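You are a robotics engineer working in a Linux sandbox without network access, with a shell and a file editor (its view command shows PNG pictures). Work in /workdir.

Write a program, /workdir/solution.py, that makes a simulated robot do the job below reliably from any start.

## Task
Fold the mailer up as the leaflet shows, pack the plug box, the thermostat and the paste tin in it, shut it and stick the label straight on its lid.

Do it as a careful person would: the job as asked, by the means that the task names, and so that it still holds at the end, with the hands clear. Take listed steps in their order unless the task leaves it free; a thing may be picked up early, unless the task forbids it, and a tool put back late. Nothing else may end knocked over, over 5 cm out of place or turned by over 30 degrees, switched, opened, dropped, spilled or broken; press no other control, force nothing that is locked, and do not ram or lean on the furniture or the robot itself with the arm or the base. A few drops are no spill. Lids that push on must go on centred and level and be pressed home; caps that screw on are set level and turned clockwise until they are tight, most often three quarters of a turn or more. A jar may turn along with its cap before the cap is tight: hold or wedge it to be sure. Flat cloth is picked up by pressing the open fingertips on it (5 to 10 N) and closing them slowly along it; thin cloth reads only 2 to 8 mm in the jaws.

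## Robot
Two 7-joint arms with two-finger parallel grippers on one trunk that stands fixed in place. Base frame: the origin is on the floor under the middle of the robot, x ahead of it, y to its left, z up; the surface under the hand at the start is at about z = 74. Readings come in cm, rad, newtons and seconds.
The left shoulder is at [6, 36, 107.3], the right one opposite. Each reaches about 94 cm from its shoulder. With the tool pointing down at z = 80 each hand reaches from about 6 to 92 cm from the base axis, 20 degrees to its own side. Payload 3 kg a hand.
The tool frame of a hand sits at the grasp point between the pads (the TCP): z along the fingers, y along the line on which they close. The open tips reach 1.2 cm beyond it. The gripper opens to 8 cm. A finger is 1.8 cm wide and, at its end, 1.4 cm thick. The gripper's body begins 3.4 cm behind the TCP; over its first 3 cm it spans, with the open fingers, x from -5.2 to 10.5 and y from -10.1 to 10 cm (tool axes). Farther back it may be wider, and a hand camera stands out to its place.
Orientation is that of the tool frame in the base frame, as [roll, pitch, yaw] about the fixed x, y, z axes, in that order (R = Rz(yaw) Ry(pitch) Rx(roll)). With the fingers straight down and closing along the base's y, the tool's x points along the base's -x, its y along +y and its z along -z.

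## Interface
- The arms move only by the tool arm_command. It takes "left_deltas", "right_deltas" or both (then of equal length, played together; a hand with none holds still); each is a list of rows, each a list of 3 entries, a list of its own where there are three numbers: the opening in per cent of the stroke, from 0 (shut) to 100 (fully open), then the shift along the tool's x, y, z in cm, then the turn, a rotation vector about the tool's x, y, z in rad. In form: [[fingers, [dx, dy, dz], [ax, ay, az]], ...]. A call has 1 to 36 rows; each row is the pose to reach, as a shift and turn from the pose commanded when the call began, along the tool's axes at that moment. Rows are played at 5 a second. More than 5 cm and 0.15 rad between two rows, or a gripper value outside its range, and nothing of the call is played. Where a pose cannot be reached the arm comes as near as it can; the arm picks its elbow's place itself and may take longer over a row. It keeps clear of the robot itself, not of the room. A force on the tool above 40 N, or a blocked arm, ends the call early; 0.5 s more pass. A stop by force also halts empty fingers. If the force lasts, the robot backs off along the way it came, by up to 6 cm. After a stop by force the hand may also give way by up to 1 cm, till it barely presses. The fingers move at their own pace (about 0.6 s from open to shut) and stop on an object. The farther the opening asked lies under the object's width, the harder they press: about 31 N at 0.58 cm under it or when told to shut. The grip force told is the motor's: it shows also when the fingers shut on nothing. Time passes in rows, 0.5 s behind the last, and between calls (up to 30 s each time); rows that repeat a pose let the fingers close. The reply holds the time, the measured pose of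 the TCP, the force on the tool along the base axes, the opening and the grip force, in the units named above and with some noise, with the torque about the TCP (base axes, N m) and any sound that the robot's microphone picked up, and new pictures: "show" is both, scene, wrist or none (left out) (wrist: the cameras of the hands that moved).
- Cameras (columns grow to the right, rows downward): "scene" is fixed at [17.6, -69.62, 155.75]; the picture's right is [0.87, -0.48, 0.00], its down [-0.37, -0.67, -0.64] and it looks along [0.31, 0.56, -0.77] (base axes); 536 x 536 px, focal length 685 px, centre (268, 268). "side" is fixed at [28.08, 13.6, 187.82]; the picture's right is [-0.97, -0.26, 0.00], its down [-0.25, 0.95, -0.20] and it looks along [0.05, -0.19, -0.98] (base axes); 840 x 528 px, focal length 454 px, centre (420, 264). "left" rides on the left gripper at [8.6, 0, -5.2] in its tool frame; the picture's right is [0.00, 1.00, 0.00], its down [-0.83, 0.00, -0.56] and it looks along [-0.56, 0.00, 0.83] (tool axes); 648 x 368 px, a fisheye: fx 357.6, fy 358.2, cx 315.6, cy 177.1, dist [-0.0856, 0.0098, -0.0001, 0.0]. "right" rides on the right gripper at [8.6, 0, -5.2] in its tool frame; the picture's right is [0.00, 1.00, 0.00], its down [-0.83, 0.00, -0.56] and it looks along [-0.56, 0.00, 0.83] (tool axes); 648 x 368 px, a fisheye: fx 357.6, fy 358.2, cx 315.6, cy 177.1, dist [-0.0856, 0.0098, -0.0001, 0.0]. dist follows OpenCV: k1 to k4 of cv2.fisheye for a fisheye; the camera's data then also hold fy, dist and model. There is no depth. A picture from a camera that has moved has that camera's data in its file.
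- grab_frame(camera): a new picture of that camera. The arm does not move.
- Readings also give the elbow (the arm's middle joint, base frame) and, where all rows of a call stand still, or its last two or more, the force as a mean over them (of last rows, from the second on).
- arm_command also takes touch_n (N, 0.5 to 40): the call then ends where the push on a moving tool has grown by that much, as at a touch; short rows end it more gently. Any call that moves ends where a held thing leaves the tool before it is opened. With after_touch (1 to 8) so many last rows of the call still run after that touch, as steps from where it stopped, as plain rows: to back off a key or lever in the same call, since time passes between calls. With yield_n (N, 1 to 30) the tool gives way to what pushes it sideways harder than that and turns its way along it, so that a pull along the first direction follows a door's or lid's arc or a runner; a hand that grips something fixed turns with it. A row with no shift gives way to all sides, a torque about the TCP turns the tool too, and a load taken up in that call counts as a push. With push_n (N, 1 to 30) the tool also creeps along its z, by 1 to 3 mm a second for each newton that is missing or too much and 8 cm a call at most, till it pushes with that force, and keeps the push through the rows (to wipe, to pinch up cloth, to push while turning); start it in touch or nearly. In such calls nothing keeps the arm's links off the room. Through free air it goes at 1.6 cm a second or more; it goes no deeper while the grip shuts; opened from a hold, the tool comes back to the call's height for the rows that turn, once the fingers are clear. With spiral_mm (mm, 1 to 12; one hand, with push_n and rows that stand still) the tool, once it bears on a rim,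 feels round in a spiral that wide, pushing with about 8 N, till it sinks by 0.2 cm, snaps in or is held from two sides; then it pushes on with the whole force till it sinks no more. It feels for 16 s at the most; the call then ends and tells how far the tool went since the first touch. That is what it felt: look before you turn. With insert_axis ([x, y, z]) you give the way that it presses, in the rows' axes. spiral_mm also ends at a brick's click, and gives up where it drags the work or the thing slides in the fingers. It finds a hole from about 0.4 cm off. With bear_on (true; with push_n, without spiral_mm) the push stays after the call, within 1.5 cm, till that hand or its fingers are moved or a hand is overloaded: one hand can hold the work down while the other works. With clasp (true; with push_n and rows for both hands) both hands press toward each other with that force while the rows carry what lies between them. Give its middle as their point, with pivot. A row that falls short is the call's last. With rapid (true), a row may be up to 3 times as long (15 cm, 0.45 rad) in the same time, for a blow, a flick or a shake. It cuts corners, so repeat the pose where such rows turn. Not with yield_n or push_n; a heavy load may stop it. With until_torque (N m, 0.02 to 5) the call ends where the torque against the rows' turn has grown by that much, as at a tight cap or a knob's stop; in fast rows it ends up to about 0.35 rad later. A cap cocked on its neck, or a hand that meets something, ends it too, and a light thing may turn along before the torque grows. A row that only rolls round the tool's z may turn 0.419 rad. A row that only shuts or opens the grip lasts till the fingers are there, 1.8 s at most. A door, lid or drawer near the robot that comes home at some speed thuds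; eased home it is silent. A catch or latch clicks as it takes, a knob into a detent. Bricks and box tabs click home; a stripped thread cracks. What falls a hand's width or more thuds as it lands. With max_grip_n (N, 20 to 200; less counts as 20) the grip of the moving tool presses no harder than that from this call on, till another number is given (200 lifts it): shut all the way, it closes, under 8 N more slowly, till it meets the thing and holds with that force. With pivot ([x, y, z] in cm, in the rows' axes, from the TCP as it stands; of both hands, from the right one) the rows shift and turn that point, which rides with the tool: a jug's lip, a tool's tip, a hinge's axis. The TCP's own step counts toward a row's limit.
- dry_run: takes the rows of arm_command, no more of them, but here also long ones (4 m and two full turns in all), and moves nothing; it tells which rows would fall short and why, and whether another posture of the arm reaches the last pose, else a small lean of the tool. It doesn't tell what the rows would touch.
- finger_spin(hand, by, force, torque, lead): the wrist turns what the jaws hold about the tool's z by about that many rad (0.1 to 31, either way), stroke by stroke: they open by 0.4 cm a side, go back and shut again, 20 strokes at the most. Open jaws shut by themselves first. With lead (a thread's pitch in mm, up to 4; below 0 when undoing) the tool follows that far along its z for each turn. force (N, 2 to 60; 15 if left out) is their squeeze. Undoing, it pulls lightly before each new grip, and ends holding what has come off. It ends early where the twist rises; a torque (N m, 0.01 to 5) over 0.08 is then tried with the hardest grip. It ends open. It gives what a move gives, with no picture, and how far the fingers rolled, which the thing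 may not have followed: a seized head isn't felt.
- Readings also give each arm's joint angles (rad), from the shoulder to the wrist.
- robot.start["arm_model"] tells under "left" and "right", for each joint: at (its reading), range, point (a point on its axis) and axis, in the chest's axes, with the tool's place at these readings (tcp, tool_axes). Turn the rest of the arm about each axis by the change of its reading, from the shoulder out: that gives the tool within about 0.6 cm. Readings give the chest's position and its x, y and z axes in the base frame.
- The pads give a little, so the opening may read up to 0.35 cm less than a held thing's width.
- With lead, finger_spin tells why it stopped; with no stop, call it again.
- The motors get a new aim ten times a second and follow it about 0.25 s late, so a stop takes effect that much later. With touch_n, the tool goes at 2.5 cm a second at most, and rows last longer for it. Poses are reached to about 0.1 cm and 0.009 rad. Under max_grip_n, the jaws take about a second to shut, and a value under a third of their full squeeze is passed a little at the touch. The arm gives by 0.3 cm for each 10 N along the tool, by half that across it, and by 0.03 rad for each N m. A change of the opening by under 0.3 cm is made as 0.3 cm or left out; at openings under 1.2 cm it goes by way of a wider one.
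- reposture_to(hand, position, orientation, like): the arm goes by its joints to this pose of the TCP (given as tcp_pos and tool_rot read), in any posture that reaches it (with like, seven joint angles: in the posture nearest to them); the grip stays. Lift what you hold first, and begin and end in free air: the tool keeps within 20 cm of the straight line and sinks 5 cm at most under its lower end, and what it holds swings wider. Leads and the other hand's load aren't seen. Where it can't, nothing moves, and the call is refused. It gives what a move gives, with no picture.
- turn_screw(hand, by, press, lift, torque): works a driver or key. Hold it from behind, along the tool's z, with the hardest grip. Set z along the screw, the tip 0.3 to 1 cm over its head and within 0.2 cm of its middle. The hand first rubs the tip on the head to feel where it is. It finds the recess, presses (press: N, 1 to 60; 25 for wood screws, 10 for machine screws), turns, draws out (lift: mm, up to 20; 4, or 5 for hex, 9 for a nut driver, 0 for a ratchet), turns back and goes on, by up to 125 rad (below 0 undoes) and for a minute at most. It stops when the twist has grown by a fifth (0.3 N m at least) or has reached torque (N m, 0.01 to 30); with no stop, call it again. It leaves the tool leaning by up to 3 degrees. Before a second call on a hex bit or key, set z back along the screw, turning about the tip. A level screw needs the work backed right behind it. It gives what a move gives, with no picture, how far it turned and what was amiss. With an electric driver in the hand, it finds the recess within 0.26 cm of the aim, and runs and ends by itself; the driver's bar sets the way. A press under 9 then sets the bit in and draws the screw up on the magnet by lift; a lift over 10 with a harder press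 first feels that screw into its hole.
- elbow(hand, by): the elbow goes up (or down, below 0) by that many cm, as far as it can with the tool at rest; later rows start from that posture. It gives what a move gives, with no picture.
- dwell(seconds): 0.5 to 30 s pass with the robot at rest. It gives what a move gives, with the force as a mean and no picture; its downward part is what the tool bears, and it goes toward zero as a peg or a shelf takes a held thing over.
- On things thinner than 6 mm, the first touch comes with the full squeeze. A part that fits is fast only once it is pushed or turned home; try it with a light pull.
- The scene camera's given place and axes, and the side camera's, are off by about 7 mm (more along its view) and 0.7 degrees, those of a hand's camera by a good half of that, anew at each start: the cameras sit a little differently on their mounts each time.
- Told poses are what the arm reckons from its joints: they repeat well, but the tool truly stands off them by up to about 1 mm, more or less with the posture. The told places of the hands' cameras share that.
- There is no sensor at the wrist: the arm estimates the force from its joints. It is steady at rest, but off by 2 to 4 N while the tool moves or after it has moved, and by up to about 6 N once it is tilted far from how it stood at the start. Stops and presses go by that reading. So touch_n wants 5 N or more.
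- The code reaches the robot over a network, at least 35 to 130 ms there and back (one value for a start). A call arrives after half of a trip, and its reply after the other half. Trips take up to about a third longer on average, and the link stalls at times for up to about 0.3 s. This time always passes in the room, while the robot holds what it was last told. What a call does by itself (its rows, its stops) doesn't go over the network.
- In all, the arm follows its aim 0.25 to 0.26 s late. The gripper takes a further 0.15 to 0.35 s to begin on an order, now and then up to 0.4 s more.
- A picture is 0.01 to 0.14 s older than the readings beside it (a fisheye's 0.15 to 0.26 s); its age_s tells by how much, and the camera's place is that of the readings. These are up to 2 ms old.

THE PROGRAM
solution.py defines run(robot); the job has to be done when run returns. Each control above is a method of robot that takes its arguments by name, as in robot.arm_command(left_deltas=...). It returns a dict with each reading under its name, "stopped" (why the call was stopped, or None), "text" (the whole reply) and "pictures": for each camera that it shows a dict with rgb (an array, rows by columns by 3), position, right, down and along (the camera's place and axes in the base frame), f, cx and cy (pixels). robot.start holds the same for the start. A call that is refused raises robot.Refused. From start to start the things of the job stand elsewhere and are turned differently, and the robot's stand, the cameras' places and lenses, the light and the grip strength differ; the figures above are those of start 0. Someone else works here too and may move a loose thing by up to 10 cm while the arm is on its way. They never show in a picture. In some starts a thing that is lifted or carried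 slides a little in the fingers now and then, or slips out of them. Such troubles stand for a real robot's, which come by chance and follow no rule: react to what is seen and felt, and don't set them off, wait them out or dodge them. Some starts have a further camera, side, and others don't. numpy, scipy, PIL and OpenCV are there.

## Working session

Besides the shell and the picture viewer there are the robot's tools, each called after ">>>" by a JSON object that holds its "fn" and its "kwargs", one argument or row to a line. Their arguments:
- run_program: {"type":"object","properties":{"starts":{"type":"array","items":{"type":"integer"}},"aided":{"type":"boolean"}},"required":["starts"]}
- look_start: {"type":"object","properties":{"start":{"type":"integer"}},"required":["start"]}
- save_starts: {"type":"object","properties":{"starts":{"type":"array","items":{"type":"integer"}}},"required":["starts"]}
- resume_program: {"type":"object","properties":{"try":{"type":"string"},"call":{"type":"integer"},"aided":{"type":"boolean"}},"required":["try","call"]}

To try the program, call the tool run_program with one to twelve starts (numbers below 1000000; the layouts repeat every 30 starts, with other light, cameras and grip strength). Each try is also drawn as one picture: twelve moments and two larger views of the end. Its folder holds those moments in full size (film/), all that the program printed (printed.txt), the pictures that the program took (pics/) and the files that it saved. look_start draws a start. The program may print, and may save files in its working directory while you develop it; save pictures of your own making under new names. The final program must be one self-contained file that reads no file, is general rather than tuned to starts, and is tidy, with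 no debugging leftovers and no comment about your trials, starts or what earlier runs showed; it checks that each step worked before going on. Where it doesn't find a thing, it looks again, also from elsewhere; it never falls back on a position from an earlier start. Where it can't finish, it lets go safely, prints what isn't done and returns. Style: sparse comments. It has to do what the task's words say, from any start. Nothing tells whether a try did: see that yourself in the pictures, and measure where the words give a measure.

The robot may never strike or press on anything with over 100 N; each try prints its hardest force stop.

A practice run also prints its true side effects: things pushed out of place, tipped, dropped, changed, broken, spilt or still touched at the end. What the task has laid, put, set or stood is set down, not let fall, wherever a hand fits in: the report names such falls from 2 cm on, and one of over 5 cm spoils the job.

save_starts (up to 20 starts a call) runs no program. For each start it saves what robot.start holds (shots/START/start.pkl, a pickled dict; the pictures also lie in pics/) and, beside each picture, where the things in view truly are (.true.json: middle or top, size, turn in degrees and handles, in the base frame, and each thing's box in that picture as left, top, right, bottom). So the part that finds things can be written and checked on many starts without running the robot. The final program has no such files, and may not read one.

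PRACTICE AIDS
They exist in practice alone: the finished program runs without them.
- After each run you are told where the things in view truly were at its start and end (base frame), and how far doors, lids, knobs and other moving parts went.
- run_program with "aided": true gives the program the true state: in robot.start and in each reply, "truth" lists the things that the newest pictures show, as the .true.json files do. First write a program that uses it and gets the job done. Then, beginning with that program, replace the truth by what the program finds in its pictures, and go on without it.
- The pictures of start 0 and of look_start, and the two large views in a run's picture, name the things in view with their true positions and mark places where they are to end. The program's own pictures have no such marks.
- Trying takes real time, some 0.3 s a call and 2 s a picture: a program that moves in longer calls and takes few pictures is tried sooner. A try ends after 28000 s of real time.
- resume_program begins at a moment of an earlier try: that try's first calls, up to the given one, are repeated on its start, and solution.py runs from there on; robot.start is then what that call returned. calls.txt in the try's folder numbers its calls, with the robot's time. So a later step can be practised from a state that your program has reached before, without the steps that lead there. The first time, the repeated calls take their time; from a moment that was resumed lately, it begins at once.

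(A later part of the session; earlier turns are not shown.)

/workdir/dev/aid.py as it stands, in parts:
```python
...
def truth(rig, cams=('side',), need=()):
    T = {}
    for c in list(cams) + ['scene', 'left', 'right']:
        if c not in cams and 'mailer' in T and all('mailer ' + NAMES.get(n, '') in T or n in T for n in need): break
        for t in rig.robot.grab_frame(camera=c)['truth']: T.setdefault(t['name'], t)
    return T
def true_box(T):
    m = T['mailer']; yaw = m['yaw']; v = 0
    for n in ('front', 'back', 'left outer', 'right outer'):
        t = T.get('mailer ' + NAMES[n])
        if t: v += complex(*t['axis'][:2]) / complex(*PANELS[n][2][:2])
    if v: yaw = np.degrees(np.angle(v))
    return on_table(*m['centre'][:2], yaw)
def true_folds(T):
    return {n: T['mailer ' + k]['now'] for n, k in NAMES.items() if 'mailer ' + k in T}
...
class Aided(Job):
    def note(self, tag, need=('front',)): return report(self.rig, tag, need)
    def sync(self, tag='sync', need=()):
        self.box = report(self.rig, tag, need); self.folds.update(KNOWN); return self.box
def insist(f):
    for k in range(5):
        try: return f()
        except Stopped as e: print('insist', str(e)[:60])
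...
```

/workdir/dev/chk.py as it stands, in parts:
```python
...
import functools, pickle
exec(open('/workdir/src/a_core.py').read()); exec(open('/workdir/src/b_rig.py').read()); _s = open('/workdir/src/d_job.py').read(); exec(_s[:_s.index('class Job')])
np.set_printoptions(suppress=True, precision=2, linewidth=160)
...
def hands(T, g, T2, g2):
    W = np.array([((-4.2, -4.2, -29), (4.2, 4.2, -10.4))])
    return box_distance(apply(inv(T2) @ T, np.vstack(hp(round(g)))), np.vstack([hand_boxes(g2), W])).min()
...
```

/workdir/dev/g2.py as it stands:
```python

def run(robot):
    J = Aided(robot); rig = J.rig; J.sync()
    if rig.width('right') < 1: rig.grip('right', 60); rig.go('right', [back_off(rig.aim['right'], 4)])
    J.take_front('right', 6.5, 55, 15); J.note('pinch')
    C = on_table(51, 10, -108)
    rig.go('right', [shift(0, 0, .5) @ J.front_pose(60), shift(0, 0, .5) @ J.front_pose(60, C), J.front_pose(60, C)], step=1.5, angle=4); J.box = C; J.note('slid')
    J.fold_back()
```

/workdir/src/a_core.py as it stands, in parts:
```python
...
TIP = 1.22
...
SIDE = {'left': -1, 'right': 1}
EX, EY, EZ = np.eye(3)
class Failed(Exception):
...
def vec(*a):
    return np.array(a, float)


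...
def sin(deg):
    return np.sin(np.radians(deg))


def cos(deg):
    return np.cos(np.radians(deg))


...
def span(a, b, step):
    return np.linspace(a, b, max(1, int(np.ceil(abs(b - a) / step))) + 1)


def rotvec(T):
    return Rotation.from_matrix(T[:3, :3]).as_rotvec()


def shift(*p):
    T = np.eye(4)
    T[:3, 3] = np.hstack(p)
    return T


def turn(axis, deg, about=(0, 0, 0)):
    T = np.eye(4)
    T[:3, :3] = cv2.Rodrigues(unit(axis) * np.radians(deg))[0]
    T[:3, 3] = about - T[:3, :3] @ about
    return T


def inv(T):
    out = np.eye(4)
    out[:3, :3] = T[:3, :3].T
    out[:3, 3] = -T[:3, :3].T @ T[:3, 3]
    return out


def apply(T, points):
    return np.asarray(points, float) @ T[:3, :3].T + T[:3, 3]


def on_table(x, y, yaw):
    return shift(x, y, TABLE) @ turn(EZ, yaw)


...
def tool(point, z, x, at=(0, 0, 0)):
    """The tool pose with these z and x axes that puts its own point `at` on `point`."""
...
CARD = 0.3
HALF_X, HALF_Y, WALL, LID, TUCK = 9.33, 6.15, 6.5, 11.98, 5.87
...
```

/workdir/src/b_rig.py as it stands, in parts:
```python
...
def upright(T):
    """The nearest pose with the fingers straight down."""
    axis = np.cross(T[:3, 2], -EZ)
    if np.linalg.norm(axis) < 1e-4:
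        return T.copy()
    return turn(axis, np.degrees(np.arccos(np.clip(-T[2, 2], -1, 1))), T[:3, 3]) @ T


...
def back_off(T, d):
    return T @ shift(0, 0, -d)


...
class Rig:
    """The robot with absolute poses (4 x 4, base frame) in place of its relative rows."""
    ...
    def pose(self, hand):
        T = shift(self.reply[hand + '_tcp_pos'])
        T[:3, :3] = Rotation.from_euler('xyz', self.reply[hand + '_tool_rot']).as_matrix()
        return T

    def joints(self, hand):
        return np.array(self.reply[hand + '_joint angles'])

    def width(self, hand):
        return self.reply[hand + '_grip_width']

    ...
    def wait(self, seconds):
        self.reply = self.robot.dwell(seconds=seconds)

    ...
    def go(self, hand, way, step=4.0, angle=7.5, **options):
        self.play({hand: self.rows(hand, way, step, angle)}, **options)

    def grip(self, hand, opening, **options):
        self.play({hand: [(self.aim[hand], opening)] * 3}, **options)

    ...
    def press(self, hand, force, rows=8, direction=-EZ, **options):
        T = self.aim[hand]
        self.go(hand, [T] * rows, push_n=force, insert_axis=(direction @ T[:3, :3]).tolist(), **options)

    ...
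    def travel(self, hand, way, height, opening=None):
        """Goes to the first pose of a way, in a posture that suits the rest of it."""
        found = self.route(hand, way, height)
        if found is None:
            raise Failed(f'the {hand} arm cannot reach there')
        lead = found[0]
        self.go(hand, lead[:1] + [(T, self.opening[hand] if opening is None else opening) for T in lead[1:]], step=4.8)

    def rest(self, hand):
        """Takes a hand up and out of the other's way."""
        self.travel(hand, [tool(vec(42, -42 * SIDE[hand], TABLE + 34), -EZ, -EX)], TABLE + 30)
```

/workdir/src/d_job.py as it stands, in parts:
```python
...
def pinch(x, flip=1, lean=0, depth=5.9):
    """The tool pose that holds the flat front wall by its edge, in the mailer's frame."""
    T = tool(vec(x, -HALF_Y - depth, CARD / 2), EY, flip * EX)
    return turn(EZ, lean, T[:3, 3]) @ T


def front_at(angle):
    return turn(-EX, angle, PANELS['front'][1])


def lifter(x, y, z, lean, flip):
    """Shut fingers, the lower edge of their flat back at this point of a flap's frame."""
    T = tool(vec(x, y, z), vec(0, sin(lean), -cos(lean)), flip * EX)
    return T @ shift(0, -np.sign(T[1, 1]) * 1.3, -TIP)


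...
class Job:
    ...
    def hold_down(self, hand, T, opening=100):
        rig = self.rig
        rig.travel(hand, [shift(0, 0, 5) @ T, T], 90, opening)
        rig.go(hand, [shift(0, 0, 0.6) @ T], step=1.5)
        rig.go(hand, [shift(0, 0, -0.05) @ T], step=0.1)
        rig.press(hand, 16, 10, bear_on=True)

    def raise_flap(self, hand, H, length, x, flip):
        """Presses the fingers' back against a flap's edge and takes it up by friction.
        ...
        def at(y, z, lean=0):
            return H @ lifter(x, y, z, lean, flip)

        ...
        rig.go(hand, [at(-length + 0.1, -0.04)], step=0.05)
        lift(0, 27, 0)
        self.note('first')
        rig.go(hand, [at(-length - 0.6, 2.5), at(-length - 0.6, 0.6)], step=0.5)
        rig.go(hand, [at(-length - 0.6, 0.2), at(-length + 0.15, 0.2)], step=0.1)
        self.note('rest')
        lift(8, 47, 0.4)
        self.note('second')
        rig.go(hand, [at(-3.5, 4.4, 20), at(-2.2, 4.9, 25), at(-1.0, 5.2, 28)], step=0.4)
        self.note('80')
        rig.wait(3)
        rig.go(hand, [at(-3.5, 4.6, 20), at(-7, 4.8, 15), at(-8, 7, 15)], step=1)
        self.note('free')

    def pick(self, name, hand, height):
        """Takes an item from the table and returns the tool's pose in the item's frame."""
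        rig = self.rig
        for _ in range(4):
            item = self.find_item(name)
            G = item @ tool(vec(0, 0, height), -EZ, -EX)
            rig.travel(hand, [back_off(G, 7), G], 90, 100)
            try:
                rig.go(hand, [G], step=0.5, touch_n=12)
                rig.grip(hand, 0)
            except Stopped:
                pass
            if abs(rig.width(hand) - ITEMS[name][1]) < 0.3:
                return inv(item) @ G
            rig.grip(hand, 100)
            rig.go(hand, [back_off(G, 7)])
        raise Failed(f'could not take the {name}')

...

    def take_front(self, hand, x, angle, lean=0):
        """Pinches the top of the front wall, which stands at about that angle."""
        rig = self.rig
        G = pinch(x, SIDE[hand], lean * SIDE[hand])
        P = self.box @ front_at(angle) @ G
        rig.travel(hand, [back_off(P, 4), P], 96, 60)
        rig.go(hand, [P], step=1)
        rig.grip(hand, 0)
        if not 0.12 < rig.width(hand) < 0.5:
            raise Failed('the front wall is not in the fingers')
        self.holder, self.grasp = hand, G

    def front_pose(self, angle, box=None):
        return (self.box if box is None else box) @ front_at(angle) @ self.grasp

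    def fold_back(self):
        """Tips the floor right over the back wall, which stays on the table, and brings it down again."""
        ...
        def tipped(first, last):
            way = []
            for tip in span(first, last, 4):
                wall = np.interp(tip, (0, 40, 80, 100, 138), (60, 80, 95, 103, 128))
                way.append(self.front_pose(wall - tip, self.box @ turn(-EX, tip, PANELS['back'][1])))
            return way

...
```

>>> {"fn": "resume_program", "kwargs": {
  "try": "030_start15",
  "call": 86,
  "aided": true
}}

```text
start 15: the program ran to its end; ended at 169 s after 12 calls; force stops 3, the hardest at 40 N; side effects: order box front is still touched; picture: runs/031_start15/film.png
truly, at the start (base frame, cm): mailer middle [54.0, -5.3, 74.1], turned -83.0 degrees; plug box middle [47.8, 32.7, 74.9], turned -22.0 degrees; mailer inside top [54.4, -5.3, 74.3], turned -83.0 degrees; thermostat middle [82.0, 23.6, 76.2], turned 160.0 degrees; paste tin middle [58.5, 25.8, 75.2], turned 167.0 degrees; label middle [64.7, -35.7, 81.5], turned -121.0 degrees; label feeder middle [66.9, -37.0, 77.7], turned -121.0 degrees; mailer left inner wall middle [51.6, 14.3, 74.1], turned to 0.0 degrees (shut 90.0, open 0.0); mailer right inner wall middle [56.4, -24.9, 74.1], turned to 0.0 degrees (shut 90.0, open 0.0); mailer right wall top middle [56.0, -21.4, 74.1], turned to 0.0 degrees (shut 90.0, open 0.0); mailer right outer wall middle [55.5, -17.8, 74.1], turned to 0.0 degrees (shut 90.0, open 0.0); mailer right back ear middle [64.6, -15.9, 74.1], turned to 0.0 degrees (shut 90.0, open 0.0); mailer left wall top middle [52.1, 10.8, 74.1], turned to 0.0 degrees (shut 90.0, open 0.0); mailer left outer wall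 middle [52.5, 7.2, 74.1], turned to 0.0 degrees (shut 90.0, open 0.0); mailer right front ear middle [46.2, -18.1, 74.1], turned to -0.0 degrees (shut 90.0, open 0.0); mailer right lid wing middle [73.9, -13.6, 74.1], turned to 0.0 degrees (shut 90.0, open 0.0)
truly, at the end (base frame, cm): mailer middle [55.3, -5.6, 74.2], turned -82.0 degrees; plug box middle [46.0, 54.0, 74.9], turned 0.0 degrees; mailer inside top [55.7, -5.5, 74.3], turned -82.0 degrees; thermostat middle [66.0, 54.0, 76.2], turned 160.0 degrees; paste tin middle [57.0, 54.0, 75.2], turned 167.0 degrees; label middle [64.7, -35.7, 81.5], turned -121.0 degrees; mailer front wall middle [47.5, -6.7, 76.9], turned to 57.3 degrees (shut 90.0, open 0.0); mailer right front ear middle [49.2, -18.3, 76.8], turned to -0.0 degrees (shut 90.0, open 0.0); mailer right outer wall middle [57.1, -18.0, 74.2], turned to 0.0 degrees (shut 90.0, open 0.0); mailer left front ear middle [45.9, 5.0, 76.8], turned to 0.0 degrees (shut 90.0, open 0.0); mailer right wall top middle [57.6, -21.6, 74.2], turned to -0.0 degrees (shut 90.0, open 0.0); mailer left outer wall middle [53.6, 6.9, 74.2], turned to 0.2 degrees (shut 90.0, open 0.0); mailer back wall middle [64.6, -4.2, 74.1], turned to 0.1 degrees (shut 90.0, open 0.0); mailer right inner wall middle [58.1, -25.1, 74.2], turned to -0.0 degrees (shut 90.0, open 0.0); mailer right back ear middle [66.1, -15.9, 74.2], turned to 0.0 degrees (shut 90.0, open 0.0); mailer left wall top middle [53.1, 10.5, 74.2], turned to -0.0 degrees (shut 90.0, open 0.0)
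truly, parts that move: mailer left inner wall turns from 90 (shut) to 0 (open) degrees: 0 at the start, 0 to 0 on the way, 0 at the end; mailer right inner wall turns from 90 (shut) to 0 (open) degrees: 0 at the start, 0 to 0 on the way, -0 at the end; mailer right wall top turns from 90 (shut) to 0 (open) degrees: 0 at the start, 0 to 0 on the way, -0 at the end; mailer right outer wall turns from 90 (shut) to 0 (open) degrees: 0 at the start, 0 to 0.1 on the way, 0 at the end; mailer right back ear turns from 90 (shut) to 0 (open) degrees: 0 at the start, 0 to 0 on the way, 0 at the end; mailer left wall top turns from 90 (shut) to 0 (open) degrees: 0 at the start, 0 to 0 on the way, -0 at the end; mailer left outer wall turns from 90 (shut) to 0 (open) degrees: 0 at the start, 0 to 0.2 on the way, 0.2 at the end; mailer right front ear turns from 90 (shut) to 0 (open) degrees: -0 at the start, -0 to -0 on the way, -0 at the end
sync: box [55.3 -5.6] -82.0 z0.05 t0 |front=57 | r [ 2.84 -9.29  5.11] F[-3 -2  1] w0.28
into other 0.4s ['left hand would fall short'] left hand would fall short: row 1, 2 (row 1: the arm would meet the other arm; short by 6.6 cm and 0.209 rad; no clear posture reaches the last pose from here; it does with the tool turned by [-0.419, 0.314, 0.0] rad about the base axes)
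spin+ 0.2s ['every row is in reach'] every row is in reach
spin- 0.2s ['every row is in reach'] every row is in reach
far 0.4s ['left hand would fall short'] left hand would fall short: row 3, 4 (row 3: the arm is stretched; short by 8.9 cm and 0.0 rad; no clear posture reaches the last pose from here)
table 0.1s ['every row is in reach'] every row is in reach
trunk 0.4s ['left hand would fall short'] left hand would fall short: row 4 (row 4: the arm would meet the other arm; short by 6.6 cm and 0.0 rad; another posture of the arm reaches the last pose)
pinch 0.3s ['right hand would fall short'] right hand would fall short: row 4, 5 (row 4: joint 1, 6 at its end (1 is at the shoulder); short by 5.8 cm and 0.0 rad; another posture of the arm reaches the last pose)
(51, -108) 0.2s ['right hand would fall short'] right hand would fall short: row 1, 2 (row 1: joint 6 at its end (1 is at the shoulder); short by 2.6 cm and 0.192 rad; another posture of the arm reaches the last pose)
(51, -90) 0.2s ['right hand would fall short'] right hand would fall short: row 1, 2, 7 (row 1: joint 6 at its end (1 is at the shoulder); short by 2.6 cm and 0.192 rad; no clear posture reaches the last pose from here; it does with the tool turned by [-0.087, -0.506, -0.105] rad about the base axes)
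(45, -90) 0.2s ['right hand would fall short'] right hand would fall short: row 1, 2 (row 1: joint 6 at its end (1 is at the shoulder); short by 2.6 cm and 0.192 rad; another posture of the arm reaches the last pose)
(57, -120) 0.2s ['right hand would fall short'] right hand would fall short: row 1, 2 (row 1: joint 6 at its end (1 is at the shoulder); short by 2.6 cm and 0.192 rad; another posture of the arm reaches the last pose)
```

```bash
cd /workdir; python - <<'E'
s=open('/workdir/src/d_job.py').read()
a=s.index("    def take_front"); b=s.index("        if not 0.12 <")
s=s[:a]+'''    def take_front(self, hand, x, lean=0):
        """Pinches the top of the front wall and sets it upright."""
        rig, angle = self.rig, min(self.folds['front'], 85)
        G = pinch(x, SIDE[hand], lean * SIDE[hand])
        P = self.box @ front_at(85) @ G
        over = shift(apply(self.box @ front_at(angle), G[:3, 3]) - P[:3, 3]) @ P
        rig.travel(hand, [back_off(over, 4), over, P], 96, 80)
        rig.go(hand, [over], step=1)
        rig.go(hand, [(P, 12)], step=0.5)
        rig.grip(hand, 0)
'''+s[b:]
s=s.replace("(0, 40, 80, 100, 138), (60, 80, 95, 103, 128)","(0, 80, 100, 138), (85, 95, 103, 128)")
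open('/workdir/src/d_job.py','w').write(s)
s=open('/workdir/dev/g2.py').read()
s=s.replace("J.take_front('right', 6.5, 55, 15)","J.sync(); J.take_front('right', 6.5, 10)").replace("(60","(85")
open('/workdir/dev/g2.py','w').write(s)
E
./mk g2 15
```

```text
mock ok 23 calls 54 s
```

>>> {"fn": "resume_program", "kwargs": {
  "try": "030_start15",
  "call": 86,
  "aided": true
}}

```text
start 15: the program crashed; ended at 180 s after 8 calls; force stops 0; side effects: order box front is still touched; picture: runs/032_start15/film.png
truly, at the start (base frame, cm): mailer middle [54.0, -5.3, 74.1], turned -83.0 degrees; plug box middle [47.8, 32.7, 74.9], turned -22.0 degrees; mailer inside top [54.4, -5.3, 74.3], turned -83.0 degrees; thermostat middle [82.0, 23.6, 76.2], turned 160.0 degrees; paste tin middle [58.5, 25.8, 75.2], turned 167.0 degrees; label middle [64.7, -35.7, 81.5], turned -121.0 degrees; label feeder middle [66.9, -37.0, 77.7], turned -121.0 degrees; mailer left inner wall middle [51.6, 14.3, 74.1], turned to 0.0 degrees (shut 90.0, open 0.0); mailer right inner wall middle [56.4, -24.9, 74.1], turned to 0.0 degrees (shut 90.0, open 0.0); mailer right wall top middle [56.0, -21.4, 74.1], turned to 0.0 degrees (shut 90.0, open 0.0); mailer right outer wall middle [55.5, -17.8, 74.1], turned to 0.0 degrees (shut 90.0, open 0.0); mailer right back ear middle [64.6, -15.9, 74.1], turned to 0.0 degrees (shut 90.0, open 0.0); mailer left wall top middle [52.1, 10.8, 74.1], turned to 0.0 degrees (shut 90.0, open 0.0); mailer left outer wall middle [52.5, 7.2, 74.1], turned to 0.0 degrees (shut 90.0, open 0.0); mailer right front ear middle [46.2, -18.1, 74.1], turned to -0.0 degrees (shut 90.0, open 0.0); mailer right lid wing middle [73.9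, -13.6, 74.1], turned to 0.0 degrees (shut 90.0, open 0.0)
truly, at the end (base frame, cm): mailer middle [57.3, -5.2, 74.1], turned -81.0 degrees; plug box middle [46.0, 54.0, 74.9], turned 0.0 degrees; mailer inside top [57.7, -5.1, 74.3], turned -81.0 degrees; thermostat middle [66.0, 54.0, 76.2], turned 160.0 degrees; paste tin middle [57.0, 54.0, 75.2], turned 167.0 degrees; label middle [64.7, -35.7, 81.5], turned -121.0 degrees; mailer right front ear middle [51.7, -18.0, 76.9], turned to -0.0 degrees (shut 90.0, open 0.0); mailer front wall middle [49.8, -6.4, 77.0], turned to 63.0 degrees (shut 90.0, open 0.0); mailer right outer wall middle [59.3, -17.6, 74.2], turned to 0.2 degrees (shut 90.0, open 0.0); mailer right wall top middle [59.9, -21.2, 74.2], turned to -0.0 degrees (shut 90.0, open 0.0); mailer right inner wall middle [60.4, -24.6, 74.2], turned to -0.0 degrees (shut 90.0, open 0.0); mailer left front ear middle [48.0, 5.2, 76.9], turned to 0.0 degrees (shut 90.0, open 0.0); mailer right back ear middle [68.3, -15.3, 74.2], turned to 0.3 degrees (shut 90.0, open 0.0); mailer back wall middle [66.6, -3.7, 74.2], turned to -0.0 degrees (shut 90.0, open 0.0); mailer left outer wall middle [55.4, 7.3, 74.2], turned to 0.0 degrees (shut 90.0, open 0.0); mailer left wall top middle [54.8, 10.8, 74.2], turned to -0.0 degrees (shut 90.0, open 0.0)
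truly, parts that move: mailer left inner wall turns from 90 (shut) to 0 (open) degrees: 0 at the start, 0 to 0 on the way, 0 at the end; mailer right inner wall turns from 90 (shut) to 0 (open) degrees: 0 at the start, 0 to 0 on the way, -0 at the end; mailer right wall top turns from 90 (shut) to 0 (open) degrees: 0 at the start, 0 to 0 on the way, -0 at the end; mailer right outer wall turns from 90 (shut) to 0 (open) degrees: 0 at the start, 0 to 0.2 on the way, 0.2 at the end; mailer right back ear turns from 90 (shut) to 0 (open) degrees: 0 at the start, 0 to 0.3 on the way, 0.3 at the end; mailer left wall top turns from 90 (shut) to 0 (open) degrees: 0 at the start, 0 to 0 on the way, -0 at the end; mailer left outer wall turns from 90 (shut) to 0 (open) degrees: 0 at the start, 0 to 0.2 on the way, 0 at the end; mailer right front ear turns from 90 (shut) to 0 (open) degrees: -0 at the start, -0 to -0 on the way, -0 at the end
sync: box [55.3 -5.6] -82.0 z0.05 t0 |front=57 | r [ 2.84 -9.29  5.11] F[-3 -2  1] w0.28
sync: box [55.3 -5.6] -82.0 z0.05 t0 |front=42 | r [  2.76 -11.47   8.44] F[-2 -1  0] w4.81
Traceback (most recent call last):
  File "solution.py", line 566, in run
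    J.sync(); J.take_front('right', 6.5, 10); J.note('pinch')
              ~~~~~~~~~~~~^^^^^^^^^^^^^^^^^^
  File "solution.py", line 478, in take_front
    raise Failed('the front wall is not in the fingers')
<run_path>.Failed: the front wall is not in the fingers
```

```bash
cd /workdir; python - <<'E'
s=open('/workdir/dev/g2.py').read()
s=s.replace("    if rig.width('right') < 1: rig.grip('right', 60); rig.go('right', [back_off(rig.aim['right'], 4)])\n","")
s=s.replace("J.note('pinch')\n","J.note('pinch')\n    rig.go('left', [shift(0, 0, 8) @ rig.aim['left']]); rig.rest('left')\n")
open('/workdir/dev/g2.py','w').write(s)
E
cat > dev/s1.py <<'E'
exec(open('/workdir/dev/chk.py').read())
H=shift(0,-HALF_Y,0)
for y,ln in ((8.2,20),(10,20),(11.5,20)):
  for X in (-1,-3,-4.5):
    hold=H @ tool(vec(X, y, CARD), vec(0, -sin(ln), -cos(ln)), EY, at=(.9, 0, TIP))
    print(y,X,[round(hands(front_at(85)@pinch(x,1,l),80,hold,100),1) for x,l in ((2.8,0),(6.5,0),(6.5,10))], round(hands(H@lifter(6.5,-1,5.2,28,1),0,hold,100),1))
E
python dev/s1.py
```

```text
8.2 -1 [np.float64(-1.7), np.float64(-1.7), np.float64(-1.7)] 3.0
8.2 -3 [np.float64(-1.7), np.float64(-1.7), np.float64(-1.5)] 3.8
8.2 -4.5 [np.float64(-1.7), np.float64(-1.2), np.float64(-0.6)] 3.8
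10 -1 [np.float64(-0.2), np.float64(0.0), np.float64(-0.1)] 4.7
10 -3 [np.float64(0.0), np.float64(0.0), np.float64(0.0)] 5.5
10 -4.5 [np.float64(0.0), np.float64(0.0), np.float64(0.1)] 5.5
11.5 -1 [np.float64(0.0), np.float64(1.4), np.float64(1.3)] 6.2
11.5 -3 [np.float64(1.2), np.float64(1.4), np.float64(1.4)] 6.9
11.5 -4.5 [np.float64(1.4), np.float64(1.4), np.float64(1.5)] 6.9
```

```bash
cd /workdir; python - <<'E'
s=open('/workdir/src/d_job.py').read()
a=s.index("    def take_front"); b=s.index("    def front_pose")
s=s[:a]+'''    def take_front(self, hand, x, lean=0):
        """Pinches the top of the front wall; the mailer slides to suit the fingers."""
        rig, fold = self.rig, self.folds['front']
        angle = min(fold + 14, 88)
        G = pinch(x, SIDE[hand], lean * SIDE[hand])
        box = self.box @ shift(0, 5.5 * (cos(angle) - cos(fold)), 0)
        P = box @ front_at(angle) @ G
        rig.travel(hand, [back_off(P, 4), P], 96, 60)
        rig.go(hand, [P], step=1)
        rig.go(hand, [(P, g) for g in span(50, 0, 5)] + [P] * 3)
        if not 0.12 < rig.width(hand) < 0.5:
            raise Failed('the front wall is not in the fingers')
        self.holder, self.grasp, self.box, self.folds['front'] = hand, G, box, angle

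    def bend_front(self, angle):
        self.rig.go(self.holder, [self.front_pose(a) for a in span(self.folds['front'], angle, 4)])
        self.folds['front'] = angle

'''+s[b:]
open('/workdir/src/d_job.py','w').write(s)
E
cat > dev/g2.py <<'E'

def run(robot):
    J = Aided(robot); rig = J.rig; J.sync()
    rig.go('left', [shift(0, 0, 8) @ rig.aim['left']]); rig.rest('left')
    J.take_front('right', 6.5, 0); print(J.box[:2, 3]); J.note('pinch'); J.bend_front(85)
    C = on_table(51, 10, -108)
    rig.go('right', [shift(0, 0, .5) @ J.front_pose(85), shift(0, 0, .5) @ J.front_pose(85, C), J.front_pose(85, C)], step=1.5, angle=4); J.box = C; J.note('slid')
    J.fold_back()
E
./mk g2
```

```text
(no output)
```

>>> {"fn": "resume_program", "kwargs": {
  "try": "030_start15",
  "call": 78,
  "aided": true
}}

```text
start 15: the program crashed; ended at 180 s after 10 calls; force stops 3, the hardest at 40 N; side effects: order box front is still touched; picture: runs/033_start15/film.png
truly, at the start (base frame, cm): mailer middle [54.0, -5.3, 74.1], turned -83.0 degrees; plug box middle [47.8, 32.7, 74.9], turned -22.0 degrees; mailer inside top [54.4, -5.3, 74.3], turned -83.0 degrees; thermostat middle [82.0, 23.6, 76.2], turned 160.0 degrees; paste tin middle [58.5, 25.8, 75.2], turned 167.0 degrees; label middle [64.7, -35.7, 81.5], turned -121.0 degrees; label feeder middle [66.9, -37.0, 77.7], turned -121.0 degrees; mailer left inner wall middle [51.6, 14.3, 74.1], turned to 0.0 degrees (shut 90.0, open 0.0); mailer right inner wall middle [56.4, -24.9, 74.1], turned to 0.0 degrees (shut 90.0, open 0.0); mailer right wall top middle [56.0, -21.4, 74.1], turned to 0.0 degrees (shut 90.0, open 0.0); mailer right outer wall middle [55.5, -17.8, 74.1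], turned to 0.0 degrees (shut 90.0, open 0.0); mailer right back ear middle [64.6, -15.9, 74.1], turned to 0.0 degrees (shut 90.0, open 0.0); mailer left wall top middle [52.1, 10.8, 74.1], turned to 0.0 degrees (shut 90.0, open 0.0); mailer left outer wall middle [52.5, 7.2, 74.1], turned to 0.0 degrees (shut 90.0, open 0.0); mailer right front ear middle [46.2, -18.1, 74.1], turned to -0.0 degrees (shut 90.0, open 0.0); mailer right lid wing middle [73.9, -13.6, 74.1], turned to 0.0 degrees (shut 90.0, open 0.0)
truly, at the end (base frame, cm): mailer middle [54.3, -3.4, 74.2], turned -86.0 degrees; plug box middle [46.0, 54.0, 74.9], turned 0.0 degrees; mailer inside top [54.7, -3.4, 74.3], turned -86.0 degrees; thermostat middle [66.0, 54.0, 76.2], turned 160.0 degrees; paste tin middle [57.0, 54.0, 75.2], turned 167.0 degrees; label middle [64.7, -35.7, 81.5], turned -121.0 degrees; mailer right front ear middle [48.5, -15.6, 77.2], turned to -0.0 degrees (shut 90.0, open 0.0); mailer front wall middle [47.6, -3.9, 77.3], turned to 80.0 degrees (shut 90.0, open 0.0); mailer right outer wall middle [55.2, -16.0, 74.2], turned to 0.2 degrees (shut 90.0, open 0.0); mailer right wall top middle [55.5, -19.6, 74.2], turned to -0.0 degrees (shut 90.0, open 0.0); mailer right inner wall middle [55.8, -23.1, 74.2], turned to -0.0 degrees (shut 90.0, open 0.0); mailer right back ear middle [64.4, -14.5, 74.2], turned to 0.2 degrees (shut 90.0, open 0.0); mailer left front ear middle [46.8, 7.8, 77.2], turned to 0.0 degrees (shut 90.0, open 0.0); mailer back wall middle [63.7, -2.7, 74.2], turned to -0.0 degrees (shut 90.0, open 0.0); mailer left outer wall middle [53.4, 9.1, 74.2], turned to 0.0 degrees (shut 90.0, open 0.0); mailer left wall top middle [53.1, 12.7, 74.2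], turned to -0.0 degrees (shut 90.0, open 0.0)
truly, parts that move: mailer left inner wall turns from 90 (shut) to 0 (open) degrees: 0 at the start, 0 to 0 on the way, 0 at the end; mailer right inner wall turns from 90 (shut) to 0 (open) degrees: 0 at the start, 0 to 0 on the way, -0 at the end; mailer right wall top turns from 90 (shut) to 0 (open) degrees: 0 at the start, 0 to 0 on the way, -0 at the end; mailer right outer wall turns from 90 (shut) to 0 (open) degrees: 0 at the start, 0 to 0.2 on the way, 0.2 at the end; mailer right back ear turns from 90 (shut) to 0 (open) degrees: 0 at the start, 0 to 0.2 on the way, 0.2 at the end; mailer left wall top turns from 90 (shut) to 0 (open) degrees: 0 at the start, 0 to 0 on the way, -0 at the end; mailer left outer wall turns from 90 (shut) to 0 (open) degrees: 0 at the start, 0 to 0.2 on the way, 0 at the end; mailer right front ear turns from 90 (shut) to 0 (open) degrees: -0 at the start, -0 to -0 on the way, -0 at the end
sync: box [55.2 -5.6] -82.0 z-0.05 t0 |front=42 | l [-0.99  1.34  1.68] F[-1 -1 15] w7.98 | r [  2.61 -15.91   7.76] F[-2 -3 -1] w0.00
[54.19 -5.74]
pinch: box [55.2 -5.5] -82.0 z-0.05 t0 |front=50 | r [  6.55 -10.38   5.18] F[-1  0  5] w0.30
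Traceback (most recent call last):
  File "solution.py", line 572, in run
    rig.go('right', [shift(0, 0, .5) @ J.front_pose(85), shift(0, 0, .5) @ J.front_pose(85, C), J.front_pose(85, C)], step=1.5, angle=4); J.box = C; J.note('slid')
    ~~~~~~^^^^^^^^^^^^^^^^^^^^^^^^^^^^^^^^^^^^^^^^^^^^^^^^^^^^^^^^^^^^^^^^^^^^^^^^^^^^^^^^^^^^^^^^^^^^^^^^^^^^^^^^^^^^^^^^^^^^^^^^^^^^^^
  File "solution.py", line 331, in go
    self.play({hand: self.rows(hand, way, step, angle)}, **options)
    ~~~~~~~~~^^^^^^^^^^^^^^^^^^^^^^^^^^^^^^^^^^^^^^^^^^^^^^^^^^^^^^
  File "solution.py", line 318, in play
    raise Stopped(self.reply['stopped'] or short)
<run_path>.Stopped: right hand out of reach, approached as far as the arm can: row 4 (row 4: joint 5, 6 at its end (1 is at the shoulder); short by 1.5 cm and 0.035 rad)
```

```bash
cd /workdir; cat > dev/f3.py <<'E'

def run(robot):
    J = Aided(robot); rig = J.rig; B = J.sync(); L = 6.5; x = 2.8
    def ang():
        T = truth(rig, ('right',), ['front']); return true_folds(T)['front']
    def P(y, z, lean, g): return H @ tool(vec(x, y, z + 1.8 * sin(max(lean, 0))), vec(0, sin(lean), -cos(lean)), -EY, at=(-.9, 0, TIP))
    H = B @ shift(0, -HALF_Y, 0); rig.go('right', [shift(0, 0, 3) @ rig.aim['right'], P(-7.2, 3, 0, 0)]); rig.press('left', 16, 10, bear_on=True)
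    for h, lean, g, F in ((-.04, 0, 0, 8), (-.04, 0, 0, 8), (-.04, 3, 0, 8), (-.04, -4, 0, 8), (-.04, -8, 0, 8), (-.04, 0, 40, 8), (.1, 0, 0, 8), (.1, -4, 0, 8), (-.04, 0, 0, 5), (-.04, -4, 0, 5)):
        H = true_box(truth(rig)) @ shift(0, -HALF_Y, 0); st = 'go'; log = []
        try:
            rig.go('right', [(P(-L - .6, 1, lean, g), g), P(-L - .6, .35, lean, g)], step=.5); st = 'down'
            rig.go('right', [P(-L - .6, h, lean, g)], step=.04); st = 'slide'
            try: rig.go('right', [P(-L + .3, h, lean, g)], step=.05, touch_n=5)
            except Stopped as e: log.append(str(e)[:70])
            st = 'press'
            rig.press('right', F, 5, H[:3, 1]); A = rig.aim['right']; p0 = (A[:3, 3] - P(0, 0, lean, g)[:3, 3]) @ H[:3, :3]; st = 'lift'
            rig.go('right', [shift(0, 0, .9) @ A], step=.3, push_n=F, insert_axis=(H[:3, 1] @ A[:3, :3]).tolist())
            print(h, lean, g, F, log, 'at', p0[1:], ang())
            rig.go('right', [shift(-1 * H[:3, 1]) @ rig.aim['right']], step=.5)
        except Stopped as e:
            print(h, lean, g, F, log, st, str(e)[:30], ang())
            insist(lambda: rig.go('right', [shift(-.5 * H[:3, 1] + .5 * EZ) @ rig.aim['right']], step=.5))
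        insist(lambda: rig.press('left', 16, 4, bear_on=True))
E
./mk f3
```

```text
(no output)
```

>>> {"fn": "resume_program", "kwargs": {
  "try": "022_start15",
  "call": 45,
  "aided": true
}}

```text
start 15: the program ran to its end; ended at 180 s after 84 calls; force stops 8, the hardest at 40 N; side effects: order box is still touched; picture: runs/034_start15/film.png
truly, at the start (base frame, cm): mailer middle [54.0, -5.3, 74.1], turned -83.0 degrees; plug box middle [47.8, 32.7, 74.9], turned -22.0 degrees; mailer inside top [54.4, -5.3, 74.3], turned -83.0 degrees; thermostat middle [82.0, 23.6, 76.2], turned 160.0 degrees; paste tin middle [58.5, 25.8, 75.2], turned 167.0 degrees; label middle [64.7, -35.7, 81.5], turned -121.0 degrees; label feeder middle [66.9, -37.0, 77.7], turned -121.0 degrees; mailer left inner wall middle [51.6, 14.3, 74.1], turned to 0.0 degrees (shut 90.0, open 0.0); mailer right inner wall middle [56.4, -24.9, 74.1], turned to 0.0 degrees (shut 90.0, open 0.0); mailer right wall top middle [56.0, -21.4, 74.1], turned to 0.0 degrees (shut 90.0, open 0.0); mailer right outer wall middle [55.5, -17.8, 74.1], turned to 0.0 degrees (shut 90.0, open 0.0); mailer right back ear middle [64.6, -15.9, 74.1], turned to 0.0 degrees (shut 90.0, open 0.0); mailer left wall top middle [52.1, 10.8, 74.1], turned to 0.0 degrees (shut 90.0, open 0.0); mailer left outer wall middle [52.5, 7.2, 74.1], turned to 0.0 degrees (shut 90.0, open 0.0); mailer right front ear middle [46.2, -18.1, 74.1], turned to -0.0 degrees (shut 90.0, open 0.0); mailer right lid wing middle [73.9, -13.6, 74.1], turned to 0.0 degrees (shut 90.0, open 0.0)
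truly, at the end (base frame, cm): mailer middle [55.6, -5.8, 74.1], turned -82.0 degrees; plug box middle [44.0, 54.0, 74.9], turned 0.0 degrees; mailer inside top [56.0, -5.7, 74.3], turned -82.0 degrees; thermostat middle [64.1, 54.0, 76.2], turned 160.0 degrees; paste tin middle [63.4, 21.1, 75.2], turned 171.0 degrees; label middle [64.7, -35.7, 81.5], turned -121.0 degrees; mailer front wall middle [46.3, -7.0, 74.2], turned to 0.4 degrees (shut 90.0, open 0.0); mailer back wall middle [64.9, -4.5, 74.1], turned to 0.0 degrees (shut 90.0, open 0.0); mailer right front ear middle [48.0, -18.6, 74.2], turned to 0.0 degrees (shut 90.0, open 0.0); mailer left outer wall middle [53.9, 6.7, 74.2], turned to 0.3 degrees (shut 90.0, open 0.0); mailer right outer wall middle [57.3, -18.2, 74.1], turned to 0.0 degrees (shut 90.0, open 0.0); mailer left back ear middle [63.2, 7.1, 74.2], turned to 0.0 degrees (shut 90.0, open 0.0); mailer right back ear middle [66.4, -16.1, 74.2], turned to 0.0 degrees (shut 90.0, open 0.0); mailer left front ear middle [44.8, 4.6, 74.2], turned to 0.0 degrees (shut 90.0, open 0.0); mailer left wall top middle [53.4, 10.3, 74.2], turned to -0.0 degrees (shut 90.0, open 0.0); mailer right wall top middle [57.8, -21.8, 74.2], turned to -0.0 degrees (shut 90.0, open 0.0)
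truly, parts that move: mailer left inner wall turns from 90 (shut) to 0 (open) degrees: 0 at the start, 0 to 0 on the way, 0 at the end; mailer right inner wall turns from 90 (shut) to 0 (open) degrees: 0 at the start, 0 to 0 on the way, 0 at the end; mailer right wall top turns from 90 (shut) to 0 (open) degrees: 0 at the start, 0 to 0 on the way, -0 at the end; mailer right outer wall turns from 90 (shut) to 0 (open) degrees: 0 at the start, 0 to 0 on the way, 0 at the end; mailer right back ear turns from 90 (shut) to 0 (open) degrees: 0 at the start, 0 to 0 on the way, 0 at the end; mailer left wall top turns from 90 (shut) to 0 (open) degrees: 0 at the start, 0 to 0 on the way, -0 at the end; mailer left outer wall turns from 90 (shut) to 0 (open) degrees: 0 at the start, 0 to 0.3 on the way, 0.3 at the end; mailer right front ear turns from 90 (shut) to 0 (open) degrees: -0 at the start, -0 to -0 on the way, 0 at the end
sync: box [54.1 -5.4] -83.1 z-0.05 t0 | | l [-1.09  1.55  1.7 ] F[-2 -5 15] w7.98 | r [  2.78 -14.72   1.3 ] F[-2 -2  2] w0.00
-0.04 0 0 8 ['stopped in row 5 (right hand): the force on the tool changed by as muc'] press stopped in row 3 (right hand): 0.1
insist stopped in row 4 (left hand): the force on the tool passed i
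-0.04 0 0 8 ['stopped in row 3 (right hand): the force on the tool passed its limit '] at [-6.16  0.02] 0.7
insist stopped in row 3 (left hand): the force on the tool passed i
-0.04 3 0 8 ['stopped in row 4 (right hand): the force on the tool changed by as muc'] press stopped in row 3 (right hand): 0.7
-0.04 -4 0 8 ['stopped in row 4 (right hand): the force on the tool changed by as muc'] press stopped in row 3 (right hand): 0.7
-0.04 -8 0 8 [] go right hand out of reach, appro 0.7
-0.04 0 40 8 [] down stopped in row 10 (right hand) 0.7
0.1 0 0 8 ['stopped in row 18 (right hand): the force on the tool changed by as mu'] at [-6.27  0.03] 0.9
0.1 -4 0 8 ['stopped in row 18 (right hand): the force on the tool changed by as mu'] at [-6.38  0.01] 0.4
-0.04 0 0 5 ['stopped in row 3 (right hand): the force on the tool changed by as muc'] press stopped in row 5 (right hand): 0.4
-0.04 -4 0 5 ['stopped in row 5 (right hand): the force on the tool changed by as muc'] at [-6.87 -0.01] 0.4
```

```bash
cd /workdir
python - <<'E'
s=open('/workdir/src/d_job.py').read()
a=s.index("        rig.go(hand, [at(-3.5, 4.4, 20)"); b=s.index("    def pick")
s=s[:a]+'''        rig.go(hand, [at(-3.5, 4.4, 17), at(-2.0, 5.0, 18)], step=0.4)
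        self.note('70')
        rig.wait(3)
        rig.go(hand, [at(-3.5, 4.4, 17), at(-6.5, 4.6, 17), at(-7, 8, 17)], step=1)
        self.note('free')

'''+s[b:]
a=s.index("    def take_front"); b=s.index("    def bend_front")
s=s[:a]+'''    def take_front(self, hand, x, angle, lean=0):
        """Pinches the top of the front wall and brings it to that angle, while the other hand holds the mailer."""
        rig = self.rig
        G = pinch(x, SIDE[hand], lean * SIDE[hand])
        P = self.box @ front_at(angle) @ G
        over = shift(apply(self.box @ front_at(self.folds['front']), G[:3, 3]) - P[:3, 3]) @ P
        rig.travel(hand, [back_off(over, 4), over, P], 90, 60)
        rig.go(hand, [over], step=1)
        rig.go(hand, [(P, 12)], step=0.4)
        rig.grip(hand, 0)
        if not 0.12 < rig.width(hand) < 0.5:
            raise Failed('the front wall is not in the fingers')
        self.holder, self.grasp, self.folds['front'] = hand, G, angle

'''+s[b:]
open('/workdir/src/d_job.py','w').write(s)
E
cat > dev/g2.py <<'E'

def run(robot):
    J = Aided(robot); rig = J.rig; B = J.sync(); x = 2.8; H = B @ shift(0, -HALF_Y, 0)
    rig.go('left', [shift(0, 0, 8) @ rig.aim['left']], step=1) if rig.pose('left')[2, 3] < 78 else 0
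    rig.travel('right', [H @ lifter(x, -7.1, 4, 0, 1)], 90, 0)
    J.hold_down('left', H @ tool(vec(-.5, 8.4, CARD), vec(0, -sin(20), -cos(20)), EY, at=(.9, 0, TIP)))
    for k in range(4):
        try: J.raise_flap('right', B @ shift(0, -HALF_Y, 0), WALL, x, 1); B = J.sync(); break
        except Stopped as e:
            print(str(e)[:90]); insist(lambda: rig.go('right', [shift(-.5 * B[:3, 1] + .5 * EZ) @ rig.aim['right']], step=.5)); insist(lambda: rig.press('left', 16, 10, bear_on=True)); B = J.sync()
    J.take_front('right', 6.5, 72); J.note('pinch'); print(rig.joints('right'))
    rig.go('left', [shift(0, 0, 8) @ rig.aim['left']]); rig.rest('left'); J.bend_front(85)
    C = on_table(51, 10, -108)
    rig.go('right', [shift(0, 0, .5) @ J.front_pose(85), shift(0, 0, .5) @ J.front_pose(85, C), J.front_pose(85, C)], step=1.5, angle=4); J.box = C; J.note('slid')
    J.fold_back()
E
./mk g2 15; sed -n 26,40p runs/030_start15/calls.txt | tr '\n' ';'
```

```text
  mock: call 23 arms near 0.2
  mock: call 35 arms near -0.7
  mock: call 36 arms near -1.4
  mock: call 37 arms near -0.9
mock ok 44 calls 104 s
26 52.1 s arm_command;27 53.5 s arm_command;28 57.5 s arm_command;29 61.3 s arm_command;30 62.5 s arm_command;31 64.4 s arm_command;32 67.0 s arm_command;33 69.2 s arm_command;34 71.8 s arm_command;35 75.2 s arm_command;36 76.7 s arm_command;37 82.1 s arm_command;38 82.2 s grab_frame;39 85.0 s arm_command;40 88.0 s arm_command;
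```

>>> {"fn": "resume_program", "kwargs": {
  "try": "030_start15",
  "call": 26,
  "aided": true
}}

```text
start 15: the program crashed; ended at 157 s after 51 calls; force stops 2, the hardest at 40 N; side effects: order box is still touched; picture: runs/035_start15/film.png
truly, at the start (base frame, cm): mailer middle [54.0, -5.3, 74.1], turned -83.0 degrees; plug box middle [47.8, 32.7, 74.9], turned -22.0 degrees; mailer inside top [54.4, -5.3, 74.3], turned -83.0 degrees; thermostat middle [82.0, 23.6, 76.2], turned 160.0 degrees; paste tin middle [58.5, 25.8, 75.2], turned 167.0 degrees; label middle [64.7, -35.7, 81.5], turned -121.0 degrees; label feeder middle [66.9, -37.0, 77.7], turned -121.0 degrees; mailer left inner wall middle [51.6, 14.3, 74.1], turned to 0.0 degrees (shut 90.0, open 0.0); mailer right inner wall middle [56.4, -24.9, 74.1], turned to 0.0 degrees (shut 90.0, open 0.0); mailer right wall top middle [56.0, -21.4, 74.1], turned to 0.0 degrees (shut 90.0, open 0.0); mailer right outer wall middle [55.5, -17.8, 74.1], turned to 0.0 degrees (shut 90.0, open 0.0); mailer right back ear middle [64.6, -15.9, 74.1], turned to 0.0 degrees (shut 90.0, open 0.0); mailer left wall top middle [52.1, 10.8, 74.1], turned to 0.0 degrees (shut 90.0, open 0.0); mailer left outer wall middle [52.5, 7.2, 74.1], turned to 0.0 degrees (shut 90.0, open 0.0); mailer right front ear middle [46.2, -18.1, 74.1], turned to -0.0 degrees (shut 90.0, open 0.0); mailer right lid wing middle [73.9, -13.6, 74.1], turned to 0.0 degrees (shut 90.0, open 0.0)
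truly, at the end (base frame, cm): mailer middle [55.1, -5.4, 74.1], turned -82.0 degrees; plug box middle [46.0, 54.0, 74.9], turned 0.0 degrees; mailer inside top [55.5, -5.4, 74.3], turned -82.0 degrees; thermostat middle [66.0, 54.0, 76.2], turned 160.0 degrees; paste tin middle [57.0, 54.0, 75.2], turned 167.0 degrees; label middle [64.7, -35.7, 81.5], turned -121.0 degrees; mailer back wall middle [64.4, -4.2, 74.2], turned to 0.0 degrees (shut 90.0, open 0.0); mailer front wall middle [46.3, -6.6, 75.9], turned to 32.0 degrees (shut 90.0, open 0.0); mailer left outer wall middle [53.4, 7.1, 74.2], turned to 0.1 degrees (shut 90.0, open 0.0); mailer right front ear middle [48.0, -18.2, 75.8], turned to -0.0 degrees (shut 90.0, open 0.0); mailer right outer wall middle [56.8, -17.9, 74.2], turned to 0.0 degrees (shut 90.0, open 0.0); mailer left back ear middle [62.7, 7.5, 74.2], turned to 0.0 degrees (shut 90.0, open 0.0); mailer right back ear middle [65.9, -15.8, 74.2], turned to 0.0 degrees (shut 90.0, open 0.0); mailer left front ear middle [44.8, 5.0, 75.8], turned to 0.0 degrees (shut 90.0, open 0.0); mailer left wall top middle [52.9, 10.6, 74.2], turned to -0.0 degrees (shut 90.0, open 0.0); mailer right wall top middle [57.3, -21.5, 74.2], turned to -0.0 degrees (shut 90.0, open 0.0)
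truly, parts that move: mailer left inner wall turns from 90 (shut) to 0 (open) degrees: 0 at the start, 0 to 0 on the way, 0 at the end; mailer right inner wall turns from 90 (shut) to 0 (open) degrees: 0 at the start, 0 to 0 on the way, 0 at the end; mailer right wall top turns from 90 (shut) to 0 (open) degrees: 0 at the start, 0 to 0 on the way, -0 at the end; mailer right outer wall turns from 90 (shut) to 0 (open) degrees: 0 at the start, 0 to 0 on the way, 0 at the end; mailer right back ear turns from 90 (shut) to 0 (open) degrees: 0 at the start, 0 to 0 on the way, 0 at the end; mailer left wall top turns from 90 (shut) to 0 (open) degrees: 0 at the start, 0 to 0 on the way, -0 at the end; mailer left outer wall turns from 90 (shut) to 0 (open) degrees: 0 at the start, 0 to 0.1 on the way, 0.1 at the end; mailer right front ear turns from 90 (shut) to 0 (open) degrees: -0 at the start, -0 to -0 on the way, -0 at the end
 2] w0.00
second: box [55.  -5.4] -82.5 z-0.05 t0 |front=47 | l [-0.4   1.25  1.7 ] F[ 0  0 16] w7.98 | r [  2.69 -12.02   5.23] F[ 0 -8  2] w0.00
right hand out of reach, approached as far as the arm can: row 5 (row 5: the arm would mee
sync: box [55.  -5.4] -82.5 z-0.05 t0 |front=59 | l [-0.41  1.25  1.7 ] F[-1  1 14] w7.98 | r [  2.7  -11.11   5.8 ] F[ 1 -3 -1] w0.00
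first: box [55.  -5.4] -82.5 z-0.05 t0 |front=38 | l [-0.41  1.25  1.69] F[-2  1 16] w7.98 | r [  2.83 -12.58   4.07] F[ 0 -8  4] w0.00
rest: box [55.  -5.4] -82.5 z-0.05 t0 |front=32 | l [-0.41  1.25  1.69] F[-1  1 16] w7.98 | r [  2.81 -13.94   1.46] F[ -2 -11   8] w0.00
second: box [55.  -5.4] -82.5 z-0.05 t0 |front=56 | l [-0.41  1.26  1.69] F[-2  1 16] w7.98 | r [  2.77 -11.12   5.16] F[ 0 -8  3] w0.00
right hand out of reach, approached as far as the arm can: row 4 (row 4: the arm would mee
sync: box [55.  -5.4] -82.5 z-0.05 t0 |front=59 | l [-0.41  1.26  1.69] F[-2  0 16] w7.98 | r [  2.85 -11.01   5.73] F[ 0 -5 -1] w0.00
stopped in row 8 (right hand): the force on the tool passed its limit at 40 N (the reading
sync: box [55.1 -5.4] -82.5 z-0.05 t0 |front=32 | l [-0.35  1.22  1.71] F[-4 -5 17] w7.98 | r [  2.76 -15.09   1.74] F[-1 -1  2] w0.00
Traceback (most recent call last):
  File "solution.py", line 576, in run
    J.take_front('right', 6.5, 72); J.note('pinch'); print(rig.joints('right'))
    ~~~~~~~~~~~~^^^^^^^^^^^^^^^^^^
  File "solution.py", line 473, in take_front
    rig.travel(hand, [back_off(over, 4), over, P], 90, 60)
    ~~~~~~~~~~^^^^^^^^^^^^^^^^^^^^^^^^^^^^^^^^^^^^^^^^^^^^
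  File "solution.py", line 367, in travel
    self.go(hand, lead[:1] + [(T, self.opening[hand] if opening is None else opening) for T in lead[1:]], step=4.8)
    ~~~~~~~^^^^^^^^^^^^^^^^^^^^^^^^^^^^^^^^^^^^^^^^^^^^^^^^^^^^^^^^^^^^^^^^^^^^^^^^^^^^^^^^^^^^^^^^^^^^^^^^^^^^^^^^
  File "solution.py", line 331, in go
    self.play({hand: self.rows(hand, way, step, angle)}, **options)
    ~~~~~~~~~^^^^^^^^^^^^^^^^^^^^^^^^^^^^^^^^^^^^^^^^^^^^^^^^^^^^^^
  File "solution.py", line 318, in play
    raise Stopped(self.reply['stopped'] or short)
<run_path>.Stopped: right hand out of reach, approached as far as the arm can: row 2 (row 2: the arm would meet the other arm; short by 2.0 cm and 0.0 rad)
```

```bash
cd /workdir; cat > dev/f5.py <<'E'

import re, pickle
def run(robot):
    rig = Rig(robot); rng = np.random.default_rng(1); out = []
    def orient(az, lean, yaw):
        return turn(vec(-sin(az), cos(az), 0), lean) @ tool(vec(0, 0, 0), -EZ, vec(cos(yaw), sin(yaw), 0))
    rig.rest('right')
    for az, ln, yaw in ((0, 0, 180), (0, 0, 90), (0, 20, 0), (90, 15, 90)):
        L = shift(55, 10, 90) @ orient(az, ln, yaw); rig.travel('left', [L], 100, 0)
        for k in range(45):
            d = rng.uniform(-190, -10); O = orient(d + rng.uniform(-60, 60), rng.choice([0, 0, 15, 30, 60]), rng.choice([180, -90, -90, -135, -45]))
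            end = L[:3, 3] + vec(rng.uniform(-5, 5), rng.uniform(-3, 3), rng.uniform(-4, 8)); u = vec(cos(d), sin(d), 0)
            ds = np.arange(30, 0, -1.); Ts = [shift(end + u * 30 + 8 * EZ) @ O] + [shift(end + u * s) @ O for s in ds]; A = inv(rig.aim['right'])
            t = robot.dry_run(right_deltas=[[0, (A @ T)[:3, 3].tolist(), rotvec(A @ T).tolist()] for T in Ts])['text']
            m = re.search(r'\(row (\d+): the arm would meet the other arm; short by ([\d.]+) cm', t)
            if m and int(m[1]) > 2: out.append((rig.pose('left'), rig.joints('left'), rig.aim['right'], rig.joints('right'), Ts, int(m[1]), float(m[2])))
    pickle.dump(out, open('probe.pkl', 'wb')); print(len(out), [o[-1] for o in out[:20]])
E
./mk f5
```

```text
(no output)
```

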